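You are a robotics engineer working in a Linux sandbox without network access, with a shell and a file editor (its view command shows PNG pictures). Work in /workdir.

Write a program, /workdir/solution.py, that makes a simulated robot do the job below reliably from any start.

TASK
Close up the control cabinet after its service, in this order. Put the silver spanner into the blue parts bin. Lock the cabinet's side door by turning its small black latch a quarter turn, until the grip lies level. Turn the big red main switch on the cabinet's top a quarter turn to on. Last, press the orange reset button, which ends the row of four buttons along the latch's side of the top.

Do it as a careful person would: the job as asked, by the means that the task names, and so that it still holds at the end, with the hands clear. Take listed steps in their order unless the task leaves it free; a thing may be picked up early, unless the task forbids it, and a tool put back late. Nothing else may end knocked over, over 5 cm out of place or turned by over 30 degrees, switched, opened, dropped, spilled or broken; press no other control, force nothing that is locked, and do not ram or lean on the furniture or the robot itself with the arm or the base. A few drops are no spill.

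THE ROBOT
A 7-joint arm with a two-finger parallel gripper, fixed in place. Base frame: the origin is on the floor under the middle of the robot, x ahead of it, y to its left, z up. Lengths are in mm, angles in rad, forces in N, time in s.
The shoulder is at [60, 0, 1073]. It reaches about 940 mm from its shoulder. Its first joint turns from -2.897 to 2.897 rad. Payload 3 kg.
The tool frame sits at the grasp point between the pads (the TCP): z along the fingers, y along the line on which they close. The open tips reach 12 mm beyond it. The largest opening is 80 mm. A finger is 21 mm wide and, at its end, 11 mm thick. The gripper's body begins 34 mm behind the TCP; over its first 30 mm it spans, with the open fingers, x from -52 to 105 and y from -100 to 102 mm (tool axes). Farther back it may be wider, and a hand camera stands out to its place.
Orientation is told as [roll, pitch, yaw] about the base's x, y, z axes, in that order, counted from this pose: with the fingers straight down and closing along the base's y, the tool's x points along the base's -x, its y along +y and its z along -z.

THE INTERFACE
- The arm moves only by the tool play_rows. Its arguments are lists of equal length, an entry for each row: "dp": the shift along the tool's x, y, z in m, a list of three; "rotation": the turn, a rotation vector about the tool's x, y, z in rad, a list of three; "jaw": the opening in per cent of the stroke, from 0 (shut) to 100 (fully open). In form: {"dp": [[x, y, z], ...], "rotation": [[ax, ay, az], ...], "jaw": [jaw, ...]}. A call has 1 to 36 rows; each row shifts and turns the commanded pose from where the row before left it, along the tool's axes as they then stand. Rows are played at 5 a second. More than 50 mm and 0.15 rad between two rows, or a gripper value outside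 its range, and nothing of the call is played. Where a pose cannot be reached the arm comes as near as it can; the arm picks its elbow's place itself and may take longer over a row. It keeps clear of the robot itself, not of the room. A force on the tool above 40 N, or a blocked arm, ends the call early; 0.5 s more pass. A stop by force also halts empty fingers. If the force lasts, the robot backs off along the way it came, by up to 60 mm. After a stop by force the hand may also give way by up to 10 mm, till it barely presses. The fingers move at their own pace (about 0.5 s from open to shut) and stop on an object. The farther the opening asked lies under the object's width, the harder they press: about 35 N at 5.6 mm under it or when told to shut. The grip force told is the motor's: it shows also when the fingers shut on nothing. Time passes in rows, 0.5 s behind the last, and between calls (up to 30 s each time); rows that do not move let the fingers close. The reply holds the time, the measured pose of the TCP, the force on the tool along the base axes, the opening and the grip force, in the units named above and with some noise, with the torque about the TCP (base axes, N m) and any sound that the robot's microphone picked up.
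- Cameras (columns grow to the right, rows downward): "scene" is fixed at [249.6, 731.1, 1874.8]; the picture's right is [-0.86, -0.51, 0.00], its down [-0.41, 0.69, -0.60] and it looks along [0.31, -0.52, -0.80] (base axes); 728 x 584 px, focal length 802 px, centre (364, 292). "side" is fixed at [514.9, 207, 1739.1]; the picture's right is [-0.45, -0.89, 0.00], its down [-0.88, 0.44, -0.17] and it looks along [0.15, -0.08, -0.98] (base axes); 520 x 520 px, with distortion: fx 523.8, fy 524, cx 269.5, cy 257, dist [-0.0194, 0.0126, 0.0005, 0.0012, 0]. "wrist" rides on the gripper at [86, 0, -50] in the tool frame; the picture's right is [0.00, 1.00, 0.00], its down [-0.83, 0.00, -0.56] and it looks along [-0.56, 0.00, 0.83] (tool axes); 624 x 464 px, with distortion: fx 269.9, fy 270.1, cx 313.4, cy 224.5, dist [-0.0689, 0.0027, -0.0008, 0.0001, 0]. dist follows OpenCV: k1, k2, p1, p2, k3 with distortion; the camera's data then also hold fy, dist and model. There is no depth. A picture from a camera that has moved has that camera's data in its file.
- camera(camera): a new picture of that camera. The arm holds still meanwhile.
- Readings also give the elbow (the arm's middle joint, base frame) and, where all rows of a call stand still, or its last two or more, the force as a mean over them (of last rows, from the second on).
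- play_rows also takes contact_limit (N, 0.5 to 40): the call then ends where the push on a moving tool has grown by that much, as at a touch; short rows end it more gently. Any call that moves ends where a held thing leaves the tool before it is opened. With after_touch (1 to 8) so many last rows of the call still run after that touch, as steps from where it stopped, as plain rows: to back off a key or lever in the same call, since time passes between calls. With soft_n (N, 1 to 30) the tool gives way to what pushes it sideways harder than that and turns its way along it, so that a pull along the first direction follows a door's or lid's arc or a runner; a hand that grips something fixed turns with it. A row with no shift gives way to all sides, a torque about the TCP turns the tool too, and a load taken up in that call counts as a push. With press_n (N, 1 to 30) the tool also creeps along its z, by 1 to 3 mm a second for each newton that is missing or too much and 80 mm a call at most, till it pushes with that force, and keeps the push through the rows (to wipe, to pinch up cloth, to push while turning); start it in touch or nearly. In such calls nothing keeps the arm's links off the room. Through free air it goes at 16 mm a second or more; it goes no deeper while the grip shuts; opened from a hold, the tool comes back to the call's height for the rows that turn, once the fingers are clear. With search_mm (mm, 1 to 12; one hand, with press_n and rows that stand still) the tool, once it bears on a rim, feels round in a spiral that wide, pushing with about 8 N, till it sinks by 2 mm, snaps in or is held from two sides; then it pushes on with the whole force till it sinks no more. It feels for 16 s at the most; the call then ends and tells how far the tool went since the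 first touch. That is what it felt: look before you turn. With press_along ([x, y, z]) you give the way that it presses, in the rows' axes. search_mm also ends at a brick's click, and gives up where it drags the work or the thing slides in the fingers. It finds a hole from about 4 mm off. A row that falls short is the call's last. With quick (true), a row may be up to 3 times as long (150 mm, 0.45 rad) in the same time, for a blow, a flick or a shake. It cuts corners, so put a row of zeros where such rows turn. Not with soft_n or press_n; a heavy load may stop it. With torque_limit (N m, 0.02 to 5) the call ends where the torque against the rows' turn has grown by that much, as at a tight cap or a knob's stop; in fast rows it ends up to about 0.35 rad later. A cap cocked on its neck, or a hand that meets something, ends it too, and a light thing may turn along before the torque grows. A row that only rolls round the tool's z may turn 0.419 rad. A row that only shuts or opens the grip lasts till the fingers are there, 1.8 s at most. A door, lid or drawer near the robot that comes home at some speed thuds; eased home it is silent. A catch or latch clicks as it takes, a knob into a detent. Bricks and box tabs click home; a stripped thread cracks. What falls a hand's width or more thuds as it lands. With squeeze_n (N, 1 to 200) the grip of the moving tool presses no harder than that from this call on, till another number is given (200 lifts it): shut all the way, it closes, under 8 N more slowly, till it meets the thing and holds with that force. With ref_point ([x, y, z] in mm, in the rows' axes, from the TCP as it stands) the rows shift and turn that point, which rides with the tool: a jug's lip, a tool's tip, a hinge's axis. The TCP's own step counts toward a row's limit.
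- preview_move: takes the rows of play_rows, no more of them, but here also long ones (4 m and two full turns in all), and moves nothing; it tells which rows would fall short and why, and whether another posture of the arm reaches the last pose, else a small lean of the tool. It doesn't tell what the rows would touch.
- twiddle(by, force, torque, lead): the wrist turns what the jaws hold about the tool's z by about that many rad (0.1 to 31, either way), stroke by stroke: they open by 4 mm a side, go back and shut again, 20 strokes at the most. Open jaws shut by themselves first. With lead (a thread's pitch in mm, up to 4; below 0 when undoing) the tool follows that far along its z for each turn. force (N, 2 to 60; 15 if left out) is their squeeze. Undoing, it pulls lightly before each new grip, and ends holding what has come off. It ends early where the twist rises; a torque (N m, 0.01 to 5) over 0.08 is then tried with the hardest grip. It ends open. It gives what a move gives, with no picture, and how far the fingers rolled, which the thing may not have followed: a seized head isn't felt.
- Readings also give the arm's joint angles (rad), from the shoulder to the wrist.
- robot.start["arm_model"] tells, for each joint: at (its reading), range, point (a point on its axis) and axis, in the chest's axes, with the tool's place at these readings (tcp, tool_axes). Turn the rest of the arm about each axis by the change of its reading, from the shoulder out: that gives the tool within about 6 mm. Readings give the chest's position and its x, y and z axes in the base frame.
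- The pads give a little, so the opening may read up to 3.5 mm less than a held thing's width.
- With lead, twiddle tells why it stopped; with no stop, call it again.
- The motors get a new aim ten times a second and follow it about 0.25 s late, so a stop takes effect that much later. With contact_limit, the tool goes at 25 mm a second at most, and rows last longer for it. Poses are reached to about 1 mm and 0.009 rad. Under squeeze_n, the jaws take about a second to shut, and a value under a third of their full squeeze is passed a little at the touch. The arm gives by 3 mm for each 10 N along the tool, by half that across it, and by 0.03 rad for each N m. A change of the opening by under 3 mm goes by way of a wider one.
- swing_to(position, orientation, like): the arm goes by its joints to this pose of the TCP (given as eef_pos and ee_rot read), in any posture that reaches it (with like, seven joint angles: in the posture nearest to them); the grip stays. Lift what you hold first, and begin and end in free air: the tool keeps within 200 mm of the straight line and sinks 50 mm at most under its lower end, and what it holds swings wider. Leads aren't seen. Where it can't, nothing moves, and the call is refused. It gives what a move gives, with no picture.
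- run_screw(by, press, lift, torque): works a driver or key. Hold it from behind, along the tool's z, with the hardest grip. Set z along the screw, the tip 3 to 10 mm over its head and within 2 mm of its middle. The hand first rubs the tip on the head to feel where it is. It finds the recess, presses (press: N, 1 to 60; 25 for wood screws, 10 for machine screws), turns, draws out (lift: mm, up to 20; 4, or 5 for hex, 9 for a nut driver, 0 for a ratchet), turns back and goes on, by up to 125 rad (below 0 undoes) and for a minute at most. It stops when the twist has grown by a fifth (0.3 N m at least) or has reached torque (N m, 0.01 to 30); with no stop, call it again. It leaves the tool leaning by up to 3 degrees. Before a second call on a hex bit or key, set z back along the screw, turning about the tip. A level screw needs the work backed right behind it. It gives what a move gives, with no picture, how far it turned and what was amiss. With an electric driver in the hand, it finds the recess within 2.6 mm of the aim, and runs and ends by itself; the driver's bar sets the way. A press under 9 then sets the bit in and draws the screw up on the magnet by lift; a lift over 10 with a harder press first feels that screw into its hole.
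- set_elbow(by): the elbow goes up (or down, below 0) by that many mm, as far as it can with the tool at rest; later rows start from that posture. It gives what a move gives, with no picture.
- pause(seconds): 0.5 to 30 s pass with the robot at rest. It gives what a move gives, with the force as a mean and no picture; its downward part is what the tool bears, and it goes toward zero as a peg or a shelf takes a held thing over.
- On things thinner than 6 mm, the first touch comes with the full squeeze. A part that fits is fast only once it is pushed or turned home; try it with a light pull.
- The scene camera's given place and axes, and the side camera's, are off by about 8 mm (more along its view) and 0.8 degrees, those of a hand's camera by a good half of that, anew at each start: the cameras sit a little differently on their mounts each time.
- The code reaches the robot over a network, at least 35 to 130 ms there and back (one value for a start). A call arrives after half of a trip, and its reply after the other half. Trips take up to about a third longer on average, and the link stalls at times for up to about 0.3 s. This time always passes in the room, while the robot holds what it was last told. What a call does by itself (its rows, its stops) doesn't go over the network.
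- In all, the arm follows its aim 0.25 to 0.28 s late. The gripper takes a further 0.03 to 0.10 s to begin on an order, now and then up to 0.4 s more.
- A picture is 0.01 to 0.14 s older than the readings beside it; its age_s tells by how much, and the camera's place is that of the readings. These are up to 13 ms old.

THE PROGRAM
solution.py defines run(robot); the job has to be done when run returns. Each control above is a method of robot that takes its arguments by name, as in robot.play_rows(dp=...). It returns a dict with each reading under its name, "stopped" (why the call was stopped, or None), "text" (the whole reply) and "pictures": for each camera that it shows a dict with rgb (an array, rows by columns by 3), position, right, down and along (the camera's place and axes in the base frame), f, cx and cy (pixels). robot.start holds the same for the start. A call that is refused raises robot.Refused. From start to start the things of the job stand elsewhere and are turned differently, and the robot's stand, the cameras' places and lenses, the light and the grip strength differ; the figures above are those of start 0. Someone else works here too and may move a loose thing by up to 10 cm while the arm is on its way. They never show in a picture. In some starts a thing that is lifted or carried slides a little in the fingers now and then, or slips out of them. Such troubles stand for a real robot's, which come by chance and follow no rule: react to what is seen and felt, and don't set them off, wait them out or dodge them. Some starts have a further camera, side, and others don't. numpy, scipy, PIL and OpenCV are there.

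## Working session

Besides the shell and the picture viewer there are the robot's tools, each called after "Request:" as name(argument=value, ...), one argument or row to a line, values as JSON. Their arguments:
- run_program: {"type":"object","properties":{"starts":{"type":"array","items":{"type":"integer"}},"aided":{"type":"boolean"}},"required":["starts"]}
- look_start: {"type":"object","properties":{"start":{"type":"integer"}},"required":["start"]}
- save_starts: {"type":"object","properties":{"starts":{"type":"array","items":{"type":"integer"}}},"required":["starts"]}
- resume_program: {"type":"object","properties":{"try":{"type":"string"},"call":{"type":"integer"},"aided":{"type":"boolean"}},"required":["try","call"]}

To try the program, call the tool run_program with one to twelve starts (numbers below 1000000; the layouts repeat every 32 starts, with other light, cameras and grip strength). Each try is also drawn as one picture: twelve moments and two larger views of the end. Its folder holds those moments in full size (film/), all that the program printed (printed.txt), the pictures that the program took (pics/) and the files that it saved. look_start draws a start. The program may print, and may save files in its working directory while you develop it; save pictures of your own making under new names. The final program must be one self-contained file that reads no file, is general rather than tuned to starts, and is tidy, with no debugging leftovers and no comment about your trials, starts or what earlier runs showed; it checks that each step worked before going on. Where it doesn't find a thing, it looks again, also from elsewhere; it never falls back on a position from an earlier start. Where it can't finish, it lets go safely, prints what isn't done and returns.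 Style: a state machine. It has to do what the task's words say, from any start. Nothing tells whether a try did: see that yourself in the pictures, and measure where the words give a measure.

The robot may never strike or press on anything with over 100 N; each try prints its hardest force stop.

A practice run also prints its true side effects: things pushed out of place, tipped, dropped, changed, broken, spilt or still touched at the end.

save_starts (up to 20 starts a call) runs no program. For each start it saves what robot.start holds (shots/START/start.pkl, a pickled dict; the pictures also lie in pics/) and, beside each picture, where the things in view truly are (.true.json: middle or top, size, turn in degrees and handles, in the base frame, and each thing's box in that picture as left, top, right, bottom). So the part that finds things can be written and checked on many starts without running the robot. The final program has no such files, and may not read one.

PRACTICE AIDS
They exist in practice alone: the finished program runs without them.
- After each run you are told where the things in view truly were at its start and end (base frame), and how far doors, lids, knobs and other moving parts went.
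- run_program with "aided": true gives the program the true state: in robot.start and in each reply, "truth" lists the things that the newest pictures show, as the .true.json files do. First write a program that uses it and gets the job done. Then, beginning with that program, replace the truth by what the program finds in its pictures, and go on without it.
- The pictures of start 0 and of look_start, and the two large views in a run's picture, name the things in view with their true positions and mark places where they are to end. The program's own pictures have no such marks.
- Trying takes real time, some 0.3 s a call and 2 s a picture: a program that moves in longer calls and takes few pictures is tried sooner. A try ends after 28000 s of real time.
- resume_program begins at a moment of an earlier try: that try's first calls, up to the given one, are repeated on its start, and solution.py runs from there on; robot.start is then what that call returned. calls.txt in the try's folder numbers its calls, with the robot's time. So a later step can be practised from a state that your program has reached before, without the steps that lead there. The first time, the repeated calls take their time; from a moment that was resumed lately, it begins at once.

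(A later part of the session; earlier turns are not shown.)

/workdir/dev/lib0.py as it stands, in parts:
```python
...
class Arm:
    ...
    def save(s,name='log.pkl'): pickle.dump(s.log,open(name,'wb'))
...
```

Request:
run_program(
  starts=[267,268,269,270,271,272,273,274,275,276,277],
)

```text
start 267: the program ran to its end; ended at 160 s after 87 calls; force stops 0; side effects: none; picture: runs/058_start267/film.png
truly, at the start (base frame, mm): spanner middle [784.0, -68.0, 734.0], turned -50.0 degrees; parts bin middle [928.0, 65.0, 792.0], turned -143.0 degrees; cabinet latch middle [498.0, -90.0, 602.0], turned to 0.0 degrees (shut 0.0, open 90.0); main switch middle [623.0, -177.0, 753.0], turned to 0.0 degrees (shut 0.0, open 90.0); reset button middle [530.0, -137.0, 743.0], slid to -0.0 (shut 0.0, open 4.0); belt stop button middle [561.0, -106.0, 738.0], slid to -0.0 (shut 0.0, open 4.0); belt back button middle [597.0, -70.0, 738.0], slid to -0.0 (shut 0.0, open 4.0); belt start button middle [632.0, -35.0, 738.0], slid to -0.0 (shut 0.0, open 4.0); vacuum on button middle [665.0, -271.0, 743.0], slid to -0.0 (shut 0.0, open 4.0); vacuum off button middle [696.0, -240.0, 738.0], slid to -0.0 (shut 0.0, open 4.0); lift down button middle [731.0, -205.0, 738.0], slid to -0.0 (shut 0.0, open 4.0); lift up button middle [767.0, -169.0, 738.0], slid to -0.0 (shut 0.0, open 4.0)
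truly, at the end (base frame, mm): spanner middle [924.0, 51.0, 738.0], turned -39.0 degrees; parts bin middle [928.0, 65.0, 792.0], turned -143.0 degrees; cabinet latch middle [496.0, -91.0, 600.0], turned to 89.8 degrees (shut 0.0, open 90.0); main switch middle [624.0, -179.0, 753.0], turned to 90.0 degrees (shut 0.0, open 90.0); reset button middle [530.0, -137.0, 743.0], slid to -0.0 (shut 0.0, open 4.0); belt stop button middle [561.0, -106.0, 738.0], slid to -0.0 (shut 0.0, open 4.0); belt back button middle [597.0, -70.0, 738.0], slid to -0.0 (shut 0.0, open 4.0); belt start button middle [632.0, -35.0, 738.0], slid to -0.0 (shut 0.0, open 4.0); vacuum on button middle [665.0, -271.0, 743.0], slid to -0.0 (shut 0.0, open 4.0); vacuum off button middle [696.0, -240.0, 738.0], slid to -0.0 (shut 0.0, open 4.0); lift down button middle [731.0, -205.0, 738.0], slid to -0.0 (shut 0.0, open 4.0); lift up button middle [767.0, -169.0, 738.0], slid to -0.0 (shut 0.0, open 4.0); control pendant middle [529.0, -264.0, 602.0], turned -45.0 degrees; emergency stop middle [585.0, -381.0, 613.0], slid to 0.0 (shut 0.0, open 7.0)
truly, parts that move: cabinet latch turns from 0 (shut) to 90 (open) degrees: 0 at the start, 0 to 89.9 on the way, 89.8 at the end; main switch turns from 0 (shut) to 90 (open) degrees: 0 at the start, 0 to 90 on the way, 90 at the end; reset button slides from 0 (shut) to 4 (open) mm: -0 at the start, -0 to 4 on the way, -0 at the end; belt stop button slides from 0 (shut) to 4 (open) mm: -0 at the start, -0 to -0 on the way, -0 at the end; belt back button slides from 0 (shut) to 4 (open) mm: -0 at the start, -0 to -0 on the way, -0 at the end; belt start button slides from 0 (shut) to 4 (open) mm: -0 at the start, -0 to -0 on the way, -0 at the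 end; vacuum on button slides from 0 (shut) to 4 (open) mm: -0 at the start, -0 to -0 on the way, -0 at the end; vacuum off button slides from 0 (shut) to 4 (open) mm: -0 at the start, -0 to -0 on the way, -0 at the end
FIND_CABINET
CALIBRATE
SURVEY
CHOOSE
GRASP
STOW
CHECK_BIN
RETURN_BIN
REACH_LATCH
TURN_LATCH
TURN_LATCH
REACH_SWITCH
TURN_SWITCH
TURN_SWITCH
PRESS_RESET
The cabinet is closed up.

start 268: the program ran to its end; ended at 373 s after 183 calls; force stops 0; side effects: none; picture: runs/058_start268/film.png
truly, at the start (base frame, mm): spanner middle [520.0, 517.0, 734.0], turned 0.0 degrees; parts bin middle [560.0, 691.0, 792.0], turned 136.0 degrees; cabinet latch middle [366.0, 338.0, 602.0], turned to 0.0 degrees (shut 0.0, open 90.0); main switch middle [516.0, 365.0, 753.0], turned to 0.0 degrees (shut 0.0, open 90.0); reset button middle [422.0, 328.0, 743.0], slid to -0.0 (shut 0.0, open 4.0); belt stop button middle [422.0, 372.0, 738.0], slid to -0.0 (shut 0.0, open 4.0); belt back button middle [422.0, 422.0, 738.0], slid to -0.0 (shut 0.0, open 4.0); vacuum on button middle [612.0, 328.0, 743.0], slid to -0.0 (shut 0.0, open 4.0); vacuum off button middle [612.0, 372.0, 738.0], slid to -0.0 (shut 0.0, open 4.0); belt start button middle [422.0, 472.0, 738.0], slid to -0.0 (shut 0.0, open 4.0); lift down button middle [612.0, 422.0, 738.0], slid to -0.0 (shut 0.0, open 4.0); lift up button middle [612.0, 472.0, 738.0], slid to -0.0 (shut 0.0, open 4.0)
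truly, at the end (base frame, mm): spanner middle [563.0, 697.0, 738.0], turned 34.0 degrees; parts bin middle [559.0, 693.0, 792.0], turned 137.0 degrees; cabinet latch middle [366.0, 336.0, 600.0], turned to 89.9 degrees (shut 0.0, open 90.0); main switch middle [518.0, 365.0, 753.0], turned to 90.0 degrees (shut 0.0, open 90.0); reset button middle [422.0, 328.0, 743.0], slid to -0.0 (shut 0.0, open 4.0); belt stop button middle [422.0, 372.0, 738.0], slid to -0.0 (shut 0.0, open 4.0); belt back button middle [422.0, 422.0, 738.0], slid to -0.0 (shut 0.0, open 4.0); belt start button middle [422.0, 472.0, 738.0], slid to -0.0 (shut 0.0, open 4.0); vacuum on button middle [612.0, 328.0, 743.0], slid to -0.0 (shut 0.0, open 4.0); vacuum off button middle [612.0, 372.0, 738.0], slid to -0.0 (shut 0.0, open 4.0); lift down button middle [612.0, 422.0, 738.0], slid to -0.0 (shut 0.0, open 4.0); lift up button middle [612.0, 472.0, 738.0], slid to -0.0 (shut 0.0, open 4.0); control pendant middle [511.0, 238.0, 602.0], turned 0.0 degrees; emergency stop middle [633.0, 194.0, 613.0], slid to 0.0 (shut 0.0, open 7.0)
truly, parts that move: cabinet latch turns from 0 (shut) to 90 (open) degrees: 0 at the start, 0 to 89.9 on the way, 89.9 at the end; main switch turns from 0 (shut) to 90 (open) degrees: 0 at the start, 0 to 90 on the way, 90 at the end; reset button slides from 0 (shut) to 4 (open) mm: -0 at the start, -0 to 4 on the way, -0 at the end; belt stop button slides from 0 (shut) to 4 (open) mm: -0 at the start, -0 to -0 on the way, -0 at the end; belt back button slides from 0 (shut) to 4 (open) mm: -0 at the start, -0 to -0 on the way, -0 at the end; vacuum on button slides from 0 (shut) to 4 (open) mm: -0 at the start, -0 to -0 on the way, -0 at the end; vacuum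 off button slides from 0 (shut) to 4 (open) mm: -0 at the start, -0 to -0 on the way, -0 at the end; belt start button slides from 0 (shut) to 4 (open) mm: -0 at the start, -0 to -0 on the way, -0 at the end
FIND_CABINET
CALIBRATE
SURVEY
CHOOSE
SLIDE_BIN
SURVEY
CHOOSE
GRASP
STOW
CHECK_BIN
SURVEY
CHOOSE
DRAG
SURVEY
CHOOSE
GRASP
STOW
CHECK_BIN
RETURN_BIN
CHECK_BIN
RETURN_BIN
REACH_LATCH
TURN_LATCH
TURN_LATCH
REACH_SWITCH
TURN_SWITCH
TURN_SWITCH
PRESS_RESET
The cabinet is closed up.

start 269: the program ran to its end; ended at 210 s after 107 calls; force stops 1, the hardest at 40 N; side effects: none; picture: runs/058_start269/film.png
truly, at the start (base frame, mm): spanner middle [773.0, -59.0, 734.0], turned 152.0 degrees; parts bin middle [899.0, 118.0, 792.0], turned -46.0 degrees; cabinet latch middle [498.0, -90.0, 602.0], turned to 0.0 degrees (shut 0.0, open 90.0); main switch middle [623.0, -177.0, 753.0], turned to 0.0 degrees (shut 0.0, open 90.0); reset button middle [530.0, -137.0, 743.0], slid to -0.0 (shut 0.0, open 4.0); belt stop button middle [561.0, -106.0, 738.0], slid to -0.0 (shut 0.0, open 4.0)
truly, at the end (base frame, mm): spanner middle [908.0, 121.0, 738.0], turned 58.0 degrees; parts bin middle [899.0, 118.0, 792.0], turned -46.0 degrees; cabinet latch middle [496.0, -92.0, 600.0], turned to 90.0 degrees (shut 0.0, open 90.0); main switch middle [624.0, -179.0, 753.0], turned to 90.0 degrees (shut 0.0, open 90.0); reset button middle [530.0, -137.0, 743.0], slid to -0.0 (shut 0.0, open 4.0); belt stop button middle [561.0, -106.0, 738.0], slid to -0.0 (shut 0.0, open 4.0); belt back button middle [597.0, -71.0, 738.0], slid to -0.0 (shut 0.0, open 4.0); belt start button middle [632.0, -35.0, 738.0], slid to -0.0 (shut 0.0, open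 4.0); vacuum on button middle [665.0, -272.0, 743.0], slid to -0.0 (shut 0.0, open 4.0); vacuum off button middle [696.0, -240.0, 738.0], slid to -0.0 (shut 0.0, open 4.0); lift down button middle [731.0, -205.0, 738.0], slid to -0.0 (shut 0.0, open 4.0); lift up button middle [767.0, -170.0, 738.0], slid to -0.0 (shut 0.0, open 4.0); control pendant middle [529.0, -264.0, 602.0], turned -45.0 degrees; emergency stop middle [585.0, -381.0, 613.0], slid to 0.0 (shut 0.0, open 7.0)
truly, parts that move: cabinet latch turns from 0 (shut) to 90 (open) degrees: 0 at the start, 0 to 90 on the way, 90 at the end; main switch turns from 0 (shut) to 90 (open) degrees: 0 at the start, 0 to 90 on the way, 90 at the end; reset button slides from 0 (shut) to 4 (open) mm: -0 at the start, -0 to 4 on the way, -0 at the end; belt stop button slides from 0 (shut) to 4 (open) mm: -0 at the start, -0 to -0 on the way, -0 at the end; vacuum off button slides from 0 (shut) to 4 (open) mm: -0 at the start, -0 to -0 on the way, -0 at the end; vacuum on button slides from 0 (shut) to 4 (open) mm: -0 at the start, -0 to -0 on the way, -0 at the end; belt back button slides from 0 (shut) to 4 (open) mm: -0 at the start, -0 to -0 on the way, -0 at the end; lift down button slides from 0 (shut) to 4 (open) mm: -0 at the start, -0 to -0 on the way, -0 at the end
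FIND_CABINET
CALIBRATE
SURVEY
CHOOSE
DRAG
SURVEY
CHOOSE
GRASP
STOW
CHECK_BIN
RETURN_BIN
REACH_LATCH
TURN_LATCH
TURN_LATCH
REACH_SWITCH
TURN_SWITCH
TURN_SWITCH
PRESS_RESET
The cabinet is closed up.

start 270: the program ran to its end; ended at 350 s after 186 calls; force stops 0; side effects: none; picture: runs/058_start270/film.png
truly, at the start (base frame, mm): spanner middle [754.0, 160.0, 734.0], turned -45.0 degrees; parts bin middle [916.0, 241.0, 792.0], turned -57.0 degrees; cabinet latch middle [533.0, 157.0, 602.0], turned to 0.0 degrees (shut 0.0, open 90.0); main switch middle [658.0, 70.0, 753.0], turned to 0.0 degrees (shut 0.0, open 90.0); reset button middle [566.0, 110.0, 743.0], slid to -0.0 (shut 0.0, open 4.0); belt stop button middle [597.0, 141.0, 738.0], slid to -0.0 (shut 0.0, open 4.0); belt back button middle [632.0, 177.0, 738.0], slid to -0.0 (shut 0.0, open 4.0); belt start button middle [668.0, 212.0, 738.0], slid to -0.0 (shut 0.0, open 4.0)
truly, at the end (base frame, mm): spanner middle [915.0, 246.0, 738.0], turned 22.0 degrees; parts bin middle [920.0, 244.0, 792.0], turned -56.0 degrees; cabinet latch middle [531.0, 156.0, 600.0], turned to 89.6 degrees (shut 0.0, open 90.0); main switch middle [660.0, 69.0, 753.0], turned to 90.0 degrees (shut 0.0, open 90.0); reset button middle [566.0, 110.0, 743.0], slid to -0.0 (shut 0.0, open 4.0); belt stop button middle [597.0, 141.0, 738.0], slid to -0.0 (shut 0.0, open 4.0); belt back button middle [632.0, 177.0, 738.0], slid to -0.0 (shut 0.0, open 4.0); belt start button middle [668.0, 212.0, 738.0], slid to -0.0 (shut 0.0, open 4.0); vacuum on button middle [700.0, -24.0, 743.0], slid to -0.0 (shut 0.0, open 4.0); vacuum off button middle [731.0, 7.0, 738.0], slid to -0.0 (shut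 0.0, open 4.0); lift down button middle [767.0, 42.0, 738.0], slid to -0.0 (shut 0.0, open 4.0); lift up button middle [802.0, 78.0, 738.0], slid to -0.0 (shut 0.0, open 4.0); control pendant middle [565.0, -17.0, 602.0], turned -45.0 degrees; pendant power button middle [635.0, -118.0, 667.0], slid to -0.0 (shut 0.0, open 3.0); emergency stop middle [620.0, -133.0, 613.0], slid to 0.0 (shut 0.0, open 7.0)
truly, parts that move: cabinet latch turns from 0 (shut) to 90 (open) degrees: 0 at the start, 0 to 89.6 on the way, 89.6 at the end; main switch turns from 0 (shut) to 90 (open) degrees: 0 at the start, 0 to 90 on the way, 90 at the end; reset button slides from 0 (shut) to 4 (open) mm: -0 at the start, -0 to 4 on the way, -0 at the end; belt stop button slides from 0 (shut) to 4 (open) mm: -0 at the start, -0 to -0 on the way, -0 at the end; belt back button slides from 0 (shut) to 4 (open) mm: -0 at the start, -0 to -0 on the way, -0 at the end; belt start button slides from 0 (shut) to 4 (open) mm: -0 at the start, -0 to -0 on the way, -0 at the end; vacuum off button slides from 0 (shut) to 4 (open) mm: -0 at the start, -0 to -0 on the way, -0 at the end; vacuum on button slides from 0 (shut) to 4 (open) mm: -0 at the start, -0 to -0 on the way, -0 at the end
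FIND_CABINET
CALIBRATE
SURVEY
CHOOSE
SLIDE_BIN
SURVEY
CHOOSE
SLIDE_BIN
SURVEY
CHOOSE
DRAG
SURVEY
CHOOSE
GRASP
STOW
CHECK_BIN
RETURN_BIN
CHECK_BIN
RETURN_BIN
REACH_LATCH
TURN_LATCH
TURN_LATCH
REACH_SWITCH
TURN_SWITCH
TURN_SWITCH
PRESS_RESET
The cabinet is closed up.

start 271: the program ran to its end; ended at 150 s after 73 calls; force stops 0; side effects: none; picture: runs/058_start271/film.png
truly, at the start (base frame, mm): spanner middle [615.0, 499.0, 734.0], turned 51.0 degrees; parts bin middle [570.0, 700.0, 792.0], turned -90.0 degrees; cabinet latch middle [416.0, 288.0, 602.0], turned to 0.0 degrees (shut 0.0, open 90.0); main switch middle [566.0, 315.0, 753.0], turned to 0.0 degrees (shut 0.0, open 90.0); reset button middle [472.0, 278.0, 743.0], slid to -0.0 (shut 0.0, open 4.0); belt stop button middle [472.0, 322.0, 738.0], slid to -0.0 (shut 0.0, open 4.0); belt back button middle [472.0, 372.0, 738.0], slid to -0.0 (shut 0.0, open 4.0); belt start button middle [472.0, 422.0, 738.0], slid to -0.0 (shut 0.0, open 4.0); vacuum on button middle [662.0, 278.0, 743.0], slid to -0.0 (shut 0.0, open 4.0); vacuum off button middle [662.0, 322.0, 738.0], slid to -0.0 (shut 0.0, open 4.0)
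truly, at the end (base frame, mm): spanner middle [583.0, 685.0, 738.0], turned -175.0 degrees; parts bin middle [570.0, 700.0, 792.0], turned -90.0 degrees; cabinet latch middle [416.0, 286.0, 600.0], turned to 89.8 degrees (shut 0.0, open 90.0); main switch middle [568.0, 315.0, 753.0], turned to 90.0 degrees (shut 0.0, open 90.0); reset button middle [472.0, 278.0, 743.0], slid to -0.0 (shut 0.0, open 4.0); belt stop button middle [472.0, 322.0, 738.0], slid to -0.0 (shut 0.0, open 4.0); belt back button middle [472.0, 372.0, 738.0], slid to -0.0 (shut 0.0, open 4.0); belt start button middle [472.0, 422.0, 738.0], slid to -0.0 (shut 0.0, open 4.0); vacuum on button middle [662.0, 278.0, 743.0], slid to -0.0 (shut 0.0, open 4.0); vacuum off button middle [662.0, 322.0, 738.0], slid to -0.0 (shut 0.0, open 4.0); lift down button middle [662.0, 372.0, 738.0], slid to -0.0 (shut 0.0, open 4.0); lift up button middle [662.0, 422.0, 738.0], slid to -0.0 (shut 0.0, open 4.0); control pendant middle [561.0, 188.0, 602.0], turned 0.0 degrees; emergency stop middle [683.0, 144.0, 613.0], slid to 0.0 (shut 0.0, open 7.0)
truly, parts that move: cabinet latch turns from 0 (shut) to 90 (open) degrees: 0 at the start, 0 to 89.8 on the way, 89.8 at the end; main switch turns from 0 (shut) to 90 (open) degrees: 0 at the start, 0 to 90 on the way, 90 at the end; reset button slides from 0 (shut) to 4 (open) mm: -0 at the start, -0 to 4 on the way, -0 at the end; belt stop button slides from 0 (shut) to 4 (open) mm: -0 at the start, -0 to -0 on the way, -0 at the end; belt back button slides from 0 (shut) to 4 (open) mm: -0 at the start, -0 to -0 on the way, -0 at the end; belt start button slides from 0 (shut) to 4 (open) mm: -0 at the start, -0 to -0 on the way, -0 at the end; vacuum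 on button slides from 0 (shut) to 4 (open) mm: -0 at the start, -0 to -0 on the way, -0 at the end; vacuum off button slides from 0 (shut) to 4 (open) mm: -0 at the start, -0 to -0 on the way, -0 at the end
FIND_CABINET
CALIBRATE
SURVEY
CHOOSE
GRASP
STOW
CHECK_BIN
RETURN_BIN
REACH_LATCH
TURN_LATCH
TURN_LATCH
REACH_SWITCH
TURN_SWITCH
TURN_SWITCH
PRESS_RESET
The cabinet is closed up.

start 272: the program ran to its end; ended at 196 s after 96 calls; force stops 0; side effects: none; picture: runs/058_start272/film.png
truly, at the start (base frame, mm): spanner middle [622.0, 400.0, 734.0], turned 83.0 degrees; parts bin middle [660.0, 657.0, 792.0], turned 10.0 degrees; cabinet latch middle [516.0, 188.0, 602.0], turned to 0.0 degrees (shut 0.0, open 90.0); main switch middle [666.0, 215.0, 753.0], turned to 0.0 degrees (shut 0.0, open 90.0); reset button middle [572.0, 178.0, 743.0], slid to -0.0 (shut 0.0, open 4.0); belt back button middle [572.0, 272.0, 738.0], slid to -0.0 (shut 0.0, open 4.0); belt stop button middle [572.0, 222.0, 738.0], slid to -0.0 (shut 0.0, open 4.0); belt start button middle [572.0, 322.0, 738.0], slid to -0.0 (shut 0.0, open 4.0)
truly, at the end (base frame, mm): spanner middle [675.0, 676.0, 738.0], turned 86.0 degrees; parts bin middle [660.0, 657.0, 792.0], turned 10.0 degrees; cabinet latch middle [516.0, 186.0, 600.0], turned to 89.9 degrees (shut 0.0, open 90.0); main switch middle [668.0, 215.0, 753.0], turned to 90.0 degrees (shut 0.0, open 90.0); reset button middle [572.0, 178.0, 743.0], slid to -0.0 (shut 0.0, open 4.0); belt stop button middle [572.0, 222.0, 738.0], slid to -0.0 (shut 0.0, open 4.0); belt back button middle [572.0, 272.0, 738.0], slid to -0.0 (shut 0.0, open 4.0); belt start button middle [572.0, 322.0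, 738.0], slid to -0.0 (shut 0.0, open 4.0); vacuum on button middle [762.0, 178.0, 743.0], slid to -0.0 (shut 0.0, open 4.0); vacuum off button middle [762.0, 222.0, 738.0], slid to -0.0 (shut 0.0, open 4.0); lift down button middle [762.0, 272.0, 738.0], slid to -0.0 (shut 0.0, open 4.0); lift up button middle [762.0, 322.0, 738.0], slid to -0.0 (shut 0.0, open 4.0); control pendant middle [661.0, 88.0, 602.0], turned 0.0 degrees; emergency stop middle [783.0, 44.0, 613.0], slid to 0.0 (shut 0.0, open 7.0)
truly, parts that move: cabinet latch turns from 0 (shut) to 90 (open) degrees: 0 at the start, 0 to 89.9 on the way, 89.9 at the end; main switch turns from 0 (shut) to 90 (open) degrees: 0 at the start, 0 to 90 on the way, 90 at the end; reset button slides from 0 (shut) to 4 (open) mm: -0 at the start, -0 to 4 on the way, -0 at the end; belt back button slides from 0 (shut) to 4 (open) mm: -0 at the start, -0 to -0 on the way, -0 at the end; belt stop button slides from 0 (shut) to 4 (open) mm: -0 at the start, -0 to -0 on the way, -0 at the end; belt start button slides from 0 (shut) to 4 (open) mm: -0 at the start, -0 to -0 on the way, -0 at the end; vacuum off button slides from 0 (shut) to 4 (open) mm: -0 at the start, -0 to -0 on the way, -0 at the end; lift down button slides from 0 (shut) to 4 (open) mm: -0 at the start, -0 to -0 on the way, -0 at the end
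FIND_CABINET
CALIBRATE
SURVEY
CHOOSE
GRASP
SURVEY
CHOOSE
GRASP
STOW
CHECK_BIN
RETURN_BIN
REACH_LATCH
TURN_LATCH
TURN_LATCH
REACH_SWITCH
TURN_SWITCH
TURN_SWITCH
PRESS_RESET
The cabinet is closed up.

start 273: the program ran to its end; ended at 222 s after 107 calls; force stops 0; side effects: none; picture: runs/058_start273/film.png
truly, at the start (base frame, mm): spanner middle [510.0, -536.0, 734.0], turned -90.0 degrees; parts bin middle [715.0, -550.0, 792.0], turned -71.0 degrees; cabinet latch middle [288.0, -416.0, 602.0], turned to 0.0 degrees (shut 0.0, open 90.0); main switch middle [315.0, -566.0, 753.0], turned to 0.0 degrees (shut 0.0, open 90.0); reset button middle [278.0, -472.0, 743.0], slid to -0.0 (shut 0.0, open 4.0)
truly, at the end (base frame, mm): spanner middle [721.0, -547.0, 738.0], turned 29.0 degrees; parts bin middle [715.0, -550.0, 792.0], turned -71.0 degrees; cabinet latch middle [286.0, -416.0, 600.0], turned to 89.9 degrees (shut 0.0, open 90.0); main switch middle [315.0, -568.0, 753.0], turned to 90.0 degrees (shut 0.0, open 90.0); reset button middle [278.0, -472.0, 743.0], slid to -0.0 (shut 0.0, open 4.0); belt stop button middle [322.0, -472.0, 738.0], slid to -0.0 (shut 0.0, open 4.0); belt back button middle [372.0, -472.0, 738.0], slid to -0.0 (shut 0.0, open 4.0); belt start button middle [422.0, -472.0, 738.0], slid to -0.0 (shut 0.0, open 4.0); vacuum on button middle [278.0, -662.0, 743.0], slid to -0.0 (shut 0.0, open 4.0); vacuum off button middle [322.0, -662.0, 738.0], slid to -0.0 (shut 0.0, open 4.0); lift down button middle [372.0, -662.0, 738.0], slid to -0.0 (shut 0.0, open 4.0); lift up button middle [422.0, -662.0, 738.0], slid to -0.0 (shut 0.0, open 4.0); control pendant middle [188.0, -561.0, 602.0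], turned -90.0 degrees; pendant power button middle [166.0, -683.0, 667.0], slid to -0.0 (shut 0.0, open 3.0); emergency stop middle [144.0, -683.0, 613.0], slid to 0.0 (shut 0.0, open 7.0)
truly, parts that move: cabinet latch turns from 0 (shut) to 90 (open) degrees: 0 at the start, 0 to 89.9 on the way, 89.9 at the end; main switch turns from 0 (shut) to 90 (open) degrees: 0 at the start, 0 to 90 on the way, 90 at the end; reset button slides from 0 (shut) to 4 (open) mm: -0 at the start, -0 to 4 on the way, -0 at the end; vacuum off button slides from 0 (shut) to 4 (open) mm: -0 at the start, -0 to -0 on the way, -0 at the end; lift down button slides from 0 (shut) to 4 (open) mm: -0 at the start, -0 to -0 on the way, -0 at the end; vacuum on button slides from 0 (shut) to 4 (open) mm: -0 at the start, -0 to -0 on the way, -0 at the end; belt stop button slides from 0 (shut) to 4 (open) mm: -0 at the start, -0 to -0 on the way, -0 at the end; belt back button slides from 0 (shut) to 4 (open) mm: -0 at the start, -0 to -0 on the way, -0 at the end
FIND_CABINET
CALIBRATE
SURVEY
CHOOSE
DRAG
SURVEY
CHOOSE
GRASP
STOW
CHECK_BIN
RETURN_BIN
REACH_LATCH
TURN_LATCH
TURN_LATCH
REACH_SWITCH
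TURN_SWITCH
TURN_SWITCH
PRESS_RESET
The cabinet is closed up.

start 274: the program ran to its end; ended at 150 s after 83 calls; force stops 0; side effects: none; picture: runs/058_start274/film.png
truly, at the start (base frame, mm): spanner middle [420.0, 623.0, 734.0], turned 0.0 degrees; parts bin middle [443.0, 832.0, 792.0], turned 50.0 degrees; cabinet latch middle [266.0, 438.0, 602.0], turned to 0.0 degrees (shut 0.0, open 90.0); main switch middle [416.0, 465.0, 753.0], turned to 0.0 degrees (shut 0.0, open 90.0); reset button middle [322.0, 428.0, 743.0], slid to -0.0 (shut 0.0, open 4.0); vacuum on button middle [512.0, 428.0, 743.0], slid to -0.0 (shut 0.0, open 4.0); vacuum off button middle [512.0, 472.0, 738.0], slid to -0.0 (shut 0.0, open 4.0); pendant power button middle [533.0, 316.0, 667.0], slid to -0.0 (shut 0.0, open 3.0)
truly, at the end (base frame, mm): spanner middle [423.0, 827.0, 738.0], turned -24.0 degrees; parts bin middle [443.0, 832.0, 792.0], turned 50.0 degrees; cabinet latch middle [266.0, 436.0, 600.0], turned to 89.8 degrees (shut 0.0, open 90.0); main switch middle [418.0, 465.0, 753.0], turned to 90.0 degrees (shut 0.0, open 90.0); reset button middle [322.0, 428.0, 743.0], slid to -0.0 (shut 0.0, open 4.0); belt stop button middle [322.0, 472.0, 738.0], slid to -0.0 (shut 0.0, open 4.0); belt back button middle [322.0, 522.0, 738.0], slid to -0.0 (shut 0.0, open 4.0); belt start button middle [322.0, 572.0, 738.0], slid to -0.0 (shut 0.0, open 4.0); vacuum on button middle [512.0, 428.0, 743.0], slid to -0.0 (shut 0.0, open 4.0); vacuum off button middle [512.0, 472.0, 738.0], slid to -0.0 (shut 0.0, open 4.0); lift down button middle [512.0, 522.0, 738.0], slid to -0.0 (shut 0.0, open 4.0); lift up button middle [512.0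, 572.0, 738.0], slid to -0.0 (shut 0.0, open 4.0); control pendant middle [411.0, 338.0, 602.0], turned 0.0 degrees; emergency stop middle [533.0, 294.0, 613.0], slid to 0.0 (shut 0.0, open 7.0)
truly, parts that move: cabinet latch turns from 0 (shut) to 90 (open) degrees: 0 at the start, 0 to 89.8 on the way, 89.8 at the end; main switch turns from 0 (shut) to 90 (open) degrees: 0 at the start, 0 to 90 on the way, 90 at the end; reset button slides from 0 (shut) to 4 (open) mm: -0 at the start, -0 to 4 on the way, -0 at the end; vacuum on button slides from 0 (shut) to 4 (open) mm: -0 at the start, -0 to -0 on the way, -0 at the end; vacuum off button slides from 0 (shut) to 4 (open) mm: -0 at the start, -0 to -0 on the way, -0 at the end; pendant power button slides from 0 (shut) to 3 (open) mm: -0 at the start, -0 to -0 on the way, -0 at the end; belt stop button slides from 0 (shut) to 4 (open) mm: -0 at the start, -0 to -0 on the way, -0 at the end; belt back button slides from 0 (shut) to 4 (open) mm: -0 at the start, -0 to -0 on the way, -0 at the end
FIND_CABINET
CALIBRATE
SURVEY
CHOOSE
GRASP
STOW
CHECK_BIN
RETURN_BIN
REACH_LATCH
TURN_LATCH
TURN_LATCH
REACH_SWITCH
TURN_SWITCH
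TURN_SWITCH
PRESS_RESET
The cabinet is closed up.

start 275: the program ran to its end; ended at 395 s after 209 calls; force stops 0; side effects: none; picture: runs/058_start275/film.png
truly, at the start (base frame, mm): spanner middle [721.0, 57.0, 734.0], turned -45.0 degrees; parts bin middle [877.0, 136.0, 792.0], turned 144.0 degrees; cabinet latch middle [498.0, 51.0, 602.0], turned to 0.0 degrees (shut 0.0, open 90.0); main switch middle [623.0, -36.0, 753.0], turned to 0.0 degrees (shut 0.0, open 90.0); reset button middle [530.0, 4.0, 743.0], slid to -0.0 (shut 0.0, open 4.0)
truly, at the end (base frame, mm): spanner middle [824.0, 208.0, 738.0], turned 57.0 degrees; parts bin middle [837.0, 197.0, 792.0], turned 145.0 degrees; cabinet latch middle [496.0, 50.0, 600.0], turned to 89.7 degrees (shut 0.0, open 90.0); main switch middle [624.0, -37.0, 753.0], turned to 90.0 degrees (shut 0.0, open 90.0); reset button middle [530.0, 4.0, 743.0], slid to -0.0 (shut 0.0, open 4.0); belt stop button middle [561.0, 36.0, 738.0], slid to -0.0 (shut 0.0, open 4.0); belt back button middle [597.0, 71.0, 738.0], slid to -0.0 (shut 0.0, open 4.0); belt start button middle [632.0, 106.0, 738.0], slid to -0.0 (shut 0.0, open 4.0); vacuum on button middle [665.0, -130.0, 743.0], slid to -0.0 (shut 0.0, open 4.0); vacuum off button middle [696.0, -99.0, 738.0], slid to -0.0 (shut 0.0, open 4.0); lift down button middle [731.0, -63.0, 738.0], slid to -0.0 (shut 0.0, open 4.0); lift up button middle [767.0, -28.0, 738.0], slid to -0.0 (shut 0.0, open 4.0); control pendant middle [529.0, -122.0, 602.0], turned -45.0 degrees; emergency stop middle [585.0, -239.0, 613.0], slid to 0.0 (shut 0.0, open 7.0)
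truly, parts that move: cabinet latch turns from 0 (shut) to 90 (open) degrees: 0 at the start, 0 to 89.7 on the way, 89.7 at the end; main switch turns from 0 (shut) to 90 (open) degrees: 0 at the start, 0 to 90 on the way, 90 at the end; reset button slides from 0 (shut) to 4 (open) mm: -0 at the start, -0 to 4 on the way, -0 at the end; belt stop button slides from 0 (shut) to 4 (open) mm: -0 at the start, -0 to -0 on the way, -0 at the end; vacuum off button slides from 0 (shut) to 4 (open) mm: -0 at the start, -0 to -0 on the way, -0 at the end; vacuum on button slides from 0 (shut) to 4 (open) mm: -0 at the start, -0 to -0 on the way, -0 at the end; belt back button slides from 0 (shut) to 4 (open) mm: -0 at the start, -0 to -0 on the way, -0 at the end; lift down button slides from 0 (shut) to 4 (open) mm: -0 at the start, -0 to -0 on the way, -0 at the end
FIND_CABINET
CALIBRATE
SURVEY
CHOOSE
SLIDE_BIN
SURVEY
CHOOSE
SLIDE_BIN
SURVEY
CHOOSE
SLIDE_BIN
SURVEY
CHOOSE
DRAG
SURVEY
CHOOSE
GRASP
STOW
CHECK_BIN
RETURN_BIN
CHECK_BIN
RETURN_BIN
REACH_LATCH
TURN_LATCH
TURN_LATCH
REACH_SWITCH
TURN_SWITCH
TURN_SWITCH
PRESS_RESET
The cabinet is closed up.

start 276: the program ran to its end; ended at 211 s after 100 calls; force stops 0; side effects: none; picture: runs/058_start276/film.png
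truly, at the start (base frame, mm): spanner middle [723.0, -83.0, 734.0], turned -45.0 degrees; parts bin middle [885.0, 36.0, 792.0], turned 135.0 degrees; cabinet latch middle [498.0, -90.0, 602.0], turned to 0.0 degrees (shut 0.0, open 90.0); main switch middle [623.0, -177.0, 753.0], turned to 0.0 degrees (shut 0.0, open 90.0); reset button middle [530.0, -137.0, 743.0], slid to -0.0 (shut 0.0, open 4.0)
truly, at the end (base frame, mm): spanner middle [879.0, 51.0, 738.0], turned -134.0 degrees; parts bin middle [885.0, 36.0, 792.0], turned 135.0 degrees; cabinet latch middle [496.0, -92.0, 600.0], turned to 89.7 degrees (shut 0.0, open 90.0); main switch middle [624.0, -179.0, 753.0], turned to 90.0 degrees (shut 0.0, open 90.0); reset button middle [530.0, -137.0, 743.0], slid to -0.0 (shut 0.0, open 4.0); belt stop button middle [561.0, -106.0, 738.0], slid to -0.0 (shut 0.0, open 4.0); belt back button middle [597.0, -71.0, 738.0], slid to -0.0 (shut 0.0, open 4.0); belt start button middle [632.0, -35.0, 738.0], slid to -0.0 (shut 0.0, open 4.0); vacuum on button middle [665.0, -272.0, 743.0], slid to -0.0 (shut 0.0, open 4.0); vacuum off button middle [696.0, -240.0, 738.0], slid to -0.0 (shut 0.0, open 4.0); lift down button middle [731.0, -205.0, 738.0], slid to -0.0 (shut 0.0, open 4.0); lift up button middle [767.0, -170.0, 738.0], slid to -0.0 (shut 0.0, open 4.0); control pendant middle [529.0, -264.0, 602.0], turned -45.0 degrees; pendant power button middle [600.0, -366.0, 667.0], slid to -0.0 (shut 0.0, open 3.0); emergency stop middle [585.0, -381.0, 613.0], slid to 0.0 (shut 0.0, open 7.0)
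truly, parts that move: cabinet latch turns from 0 (shut) to 90 (open) degrees: 0 at the start, 0 to 89.7 on the way, 89.7 at the end; main switch turns from 0 (shut) to 90 (open) degrees: 0 at the start, 0 to 90 on the way, 90 at the end; reset button slides from 0 (shut) to 4 (open) mm: -0 at the start, -0 to 4 on the way, -0 at the end; vacuum off button slides from 0 (shut) to 4 (open) mm: -0 at the start, -0 to -0 on the way, -0 at the end; vacuum on button slides from 0 (shut) to 4 (open) mm: -0 at the start, -0 to -0 on the way, -0 at the end; belt stop button slides from 0 (shut) to 4 (open) mm: -0 at the start, -0 to -0 on the way, -0 at the end; lift down button slides from 0 (shut) to 4 (open) mm: -0 at the start, -0 to -0 on the way, -0 at the end; belt back button slides from 0 (shut) to 4 (open) mm: -0 at the start, -0 to -0 on the way, -0 at the end
FIND_CABINET
CALIBRATE
SURVEY
CHOOSE
DRAG
SURVEY
CHOOSE
GRASP
STOW
CHECK_BIN
RETURN_BIN
REACH_LATCH
TURN_LATCH
TURN_LATCH
REACH_SWITCH
TURN_SWITCH
TURN_SWITCH
PRESS_RESET
The cabinet is closed up.

start 277: the program ran to its end; ended at 157 s after 78 calls; force stops 0; side effects: none; picture: runs/058_start277/film.png
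truly, at the start (base frame, mm): spanner middle [657.0, 387.0, 734.0], turned 33.0 degrees; parts bin middle [615.0, 652.0, 792.0], turned 12.0 degrees; cabinet latch middle [516.0, 188.0, 602.0], turned to 0.0 degrees (shut 0.0, open 90.0); main switch middle [666.0, 215.0, 753.0], turned to 0.0 degrees (shut 0.0, open 90.0); reset button middle [572.0, 178.0, 743.0], slid to -0.0 (shut 0.0, open 4.0); belt start button middle [572.0, 322.0, 738.0], slid to -0.0 (shut 0.0, open 4.0); belt back button middle [572.0, 272.0, 738.0], slid to -0.0 (shut 0.0, open 4.0); belt stop button middle [572.0, 222.0, 738.0], slid to -0.0 (shut 0.0, open 4.0)
truly, at the end (base frame, mm): spanner middle [611.0, 652.0, 738.0], turned 114.0 degrees; parts bin middle [615.0, 652.0, 792.0], turned 12.0 degrees; cabinet latch middle [516.0, 186.0, 600.0], turned to 89.8 degrees (shut 0.0, open 90.0); main switch middle [668.0, 215.0, 753.0], turned to 90.0 degrees (shut 0.0, open 90.0); reset button middle [572.0, 178.0, 743.0], slid to -0.0 (shut 0.0, open 4.0); belt stop button middle [572.0, 222.0, 738.0], slid to -0.0 (shut 0.0, open 4.0); belt back button middle [572.0, 272.0, 738.0], slid to -0.0 (shut 0.0, open 4.0); belt start button middle [572.0, 322.0, 738.0], slid to -0.0 (shut 0.0, open 4.0); vacuum on button middle [762.0, 178.0, 743.0], slid to -0.0 (shut 0.0, open 4.0); vacuum off button middle [762.0, 222.0, 738.0], slid to -0.0 (shut 0.0, open 4.0); lift down button middle [762.0, 272.0, 738.0], slid to -0.0 (shut 0.0, open 4.0); lift up button middle [762.0, 322.0, 738.0], slid to -0.0 (shut 0.0, open 4.0); control pendant middle [661.0, 88.0, 602.0], turned 0.0 degrees; pendant power button middle [783.0, 66.0, 667.0], slid to -0.0 (shut 0.0, open 3.0); emergency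 stop middle [783.0, 44.0, 613.0], slid to 0.0 (shut 0.0, open 7.0)
truly, parts that move: cabinet latch turns from 0 (shut) to 90 (open) degrees: 0 at the start, 0 to 89.8 on the way, 89.8 at the end; main switch turns from 0 (shut) to 90 (open) degrees: 0 at the start, 0 to 90 on the way, 90 at the end; reset button slides from 0 (shut) to 4 (open) mm: -0 at the start, -0 to 4 on the way, -0 at the end; belt start button slides from 0 (shut) to 4 (open) mm: -0 at the start, -0 to -0 on the way, -0 at the end; belt back button slides from 0 (shut) to 4 (open) mm: -0 at the start, -0 to -0 on the way, -0 at the end; belt stop button slides from 0 (shut) to 4 (open) mm: -0 at the start, -0 to -0 on the way, -0 at the end; vacuum off button slides from 0 (shut) to 4 (open) mm: -0 at the start, -0 to -0 on the way, -0 at the end; vacuum on button slides from 0 (shut) to 4 (open) mm: -0 at the start, -0 to -0 on the way, -0 at the end
FIND_CABINET
CALIBRATE
SURVEY
CHOOSE
GRASP
STOW
CHECK_BIN
RETURN_BIN
REACH_LATCH
TURN_LATCH
TURN_LATCH
REACH_SWITCH
TURN_SWITCH
TURN_SWITCH
PRESS_RESET
The cabinet is closed up.
```

```bash
cd /workdir && sed -n 17,30p runs/058_start275/calls.txt | tr '\n' ';'; echo; ls runs/058_start275/pics | grep png | head -14 | tr '\n' ' '; ls runs/058_start275/film | tr '\n' ' '; python - <<'E'
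from PIL import Image
import glob
fs=sorted(glob.glob('/workdir/runs/058_start275/film/*.png'))
ims=[Image.open(fs[i]).convert('RGB').resize((420,337)) for i in (0,1,2,3,9,11)]
m=Image.new('RGB',(1260,674))
for i,im in enumerate(ims): m.paste(im,(i%3*420,i//3*337))
m.save('/workdir/dev/v.jpg',quality=88)
E
```

```text
17 22.8 s play_rows;18 22.9 s camera;19 41.9 s swing_to;20 43.0 s play_rows;21 43.1 s camera;22 44.9 s play_rows;23 44.9 s camera;24 46.0 s play_rows;25 48.6 s swing_to;26 49.6 s play_rows;27 49.6 s camera;28 53.4 s swing_to;29 54.4 s play_rows;30 54.5 s camera;
000_scene.png 000_side.png 000_wrist.png 003_wrist.png 007_wrist.png 010_wrist.png 014_wrist.png 017_wrist.png 021_wrist.png 025_wrist.png 027_wrist.png 032_wrist.png 036_wrist.png 039_wrist.png 00_0s.png 01_22s.png 02_54s.png 03_83s.png 04_102s.png 05_139s.png 06_168s.png 07_208s.png 08_257s.png 09_287s.png 10_339s.png 11_395s.png 
```

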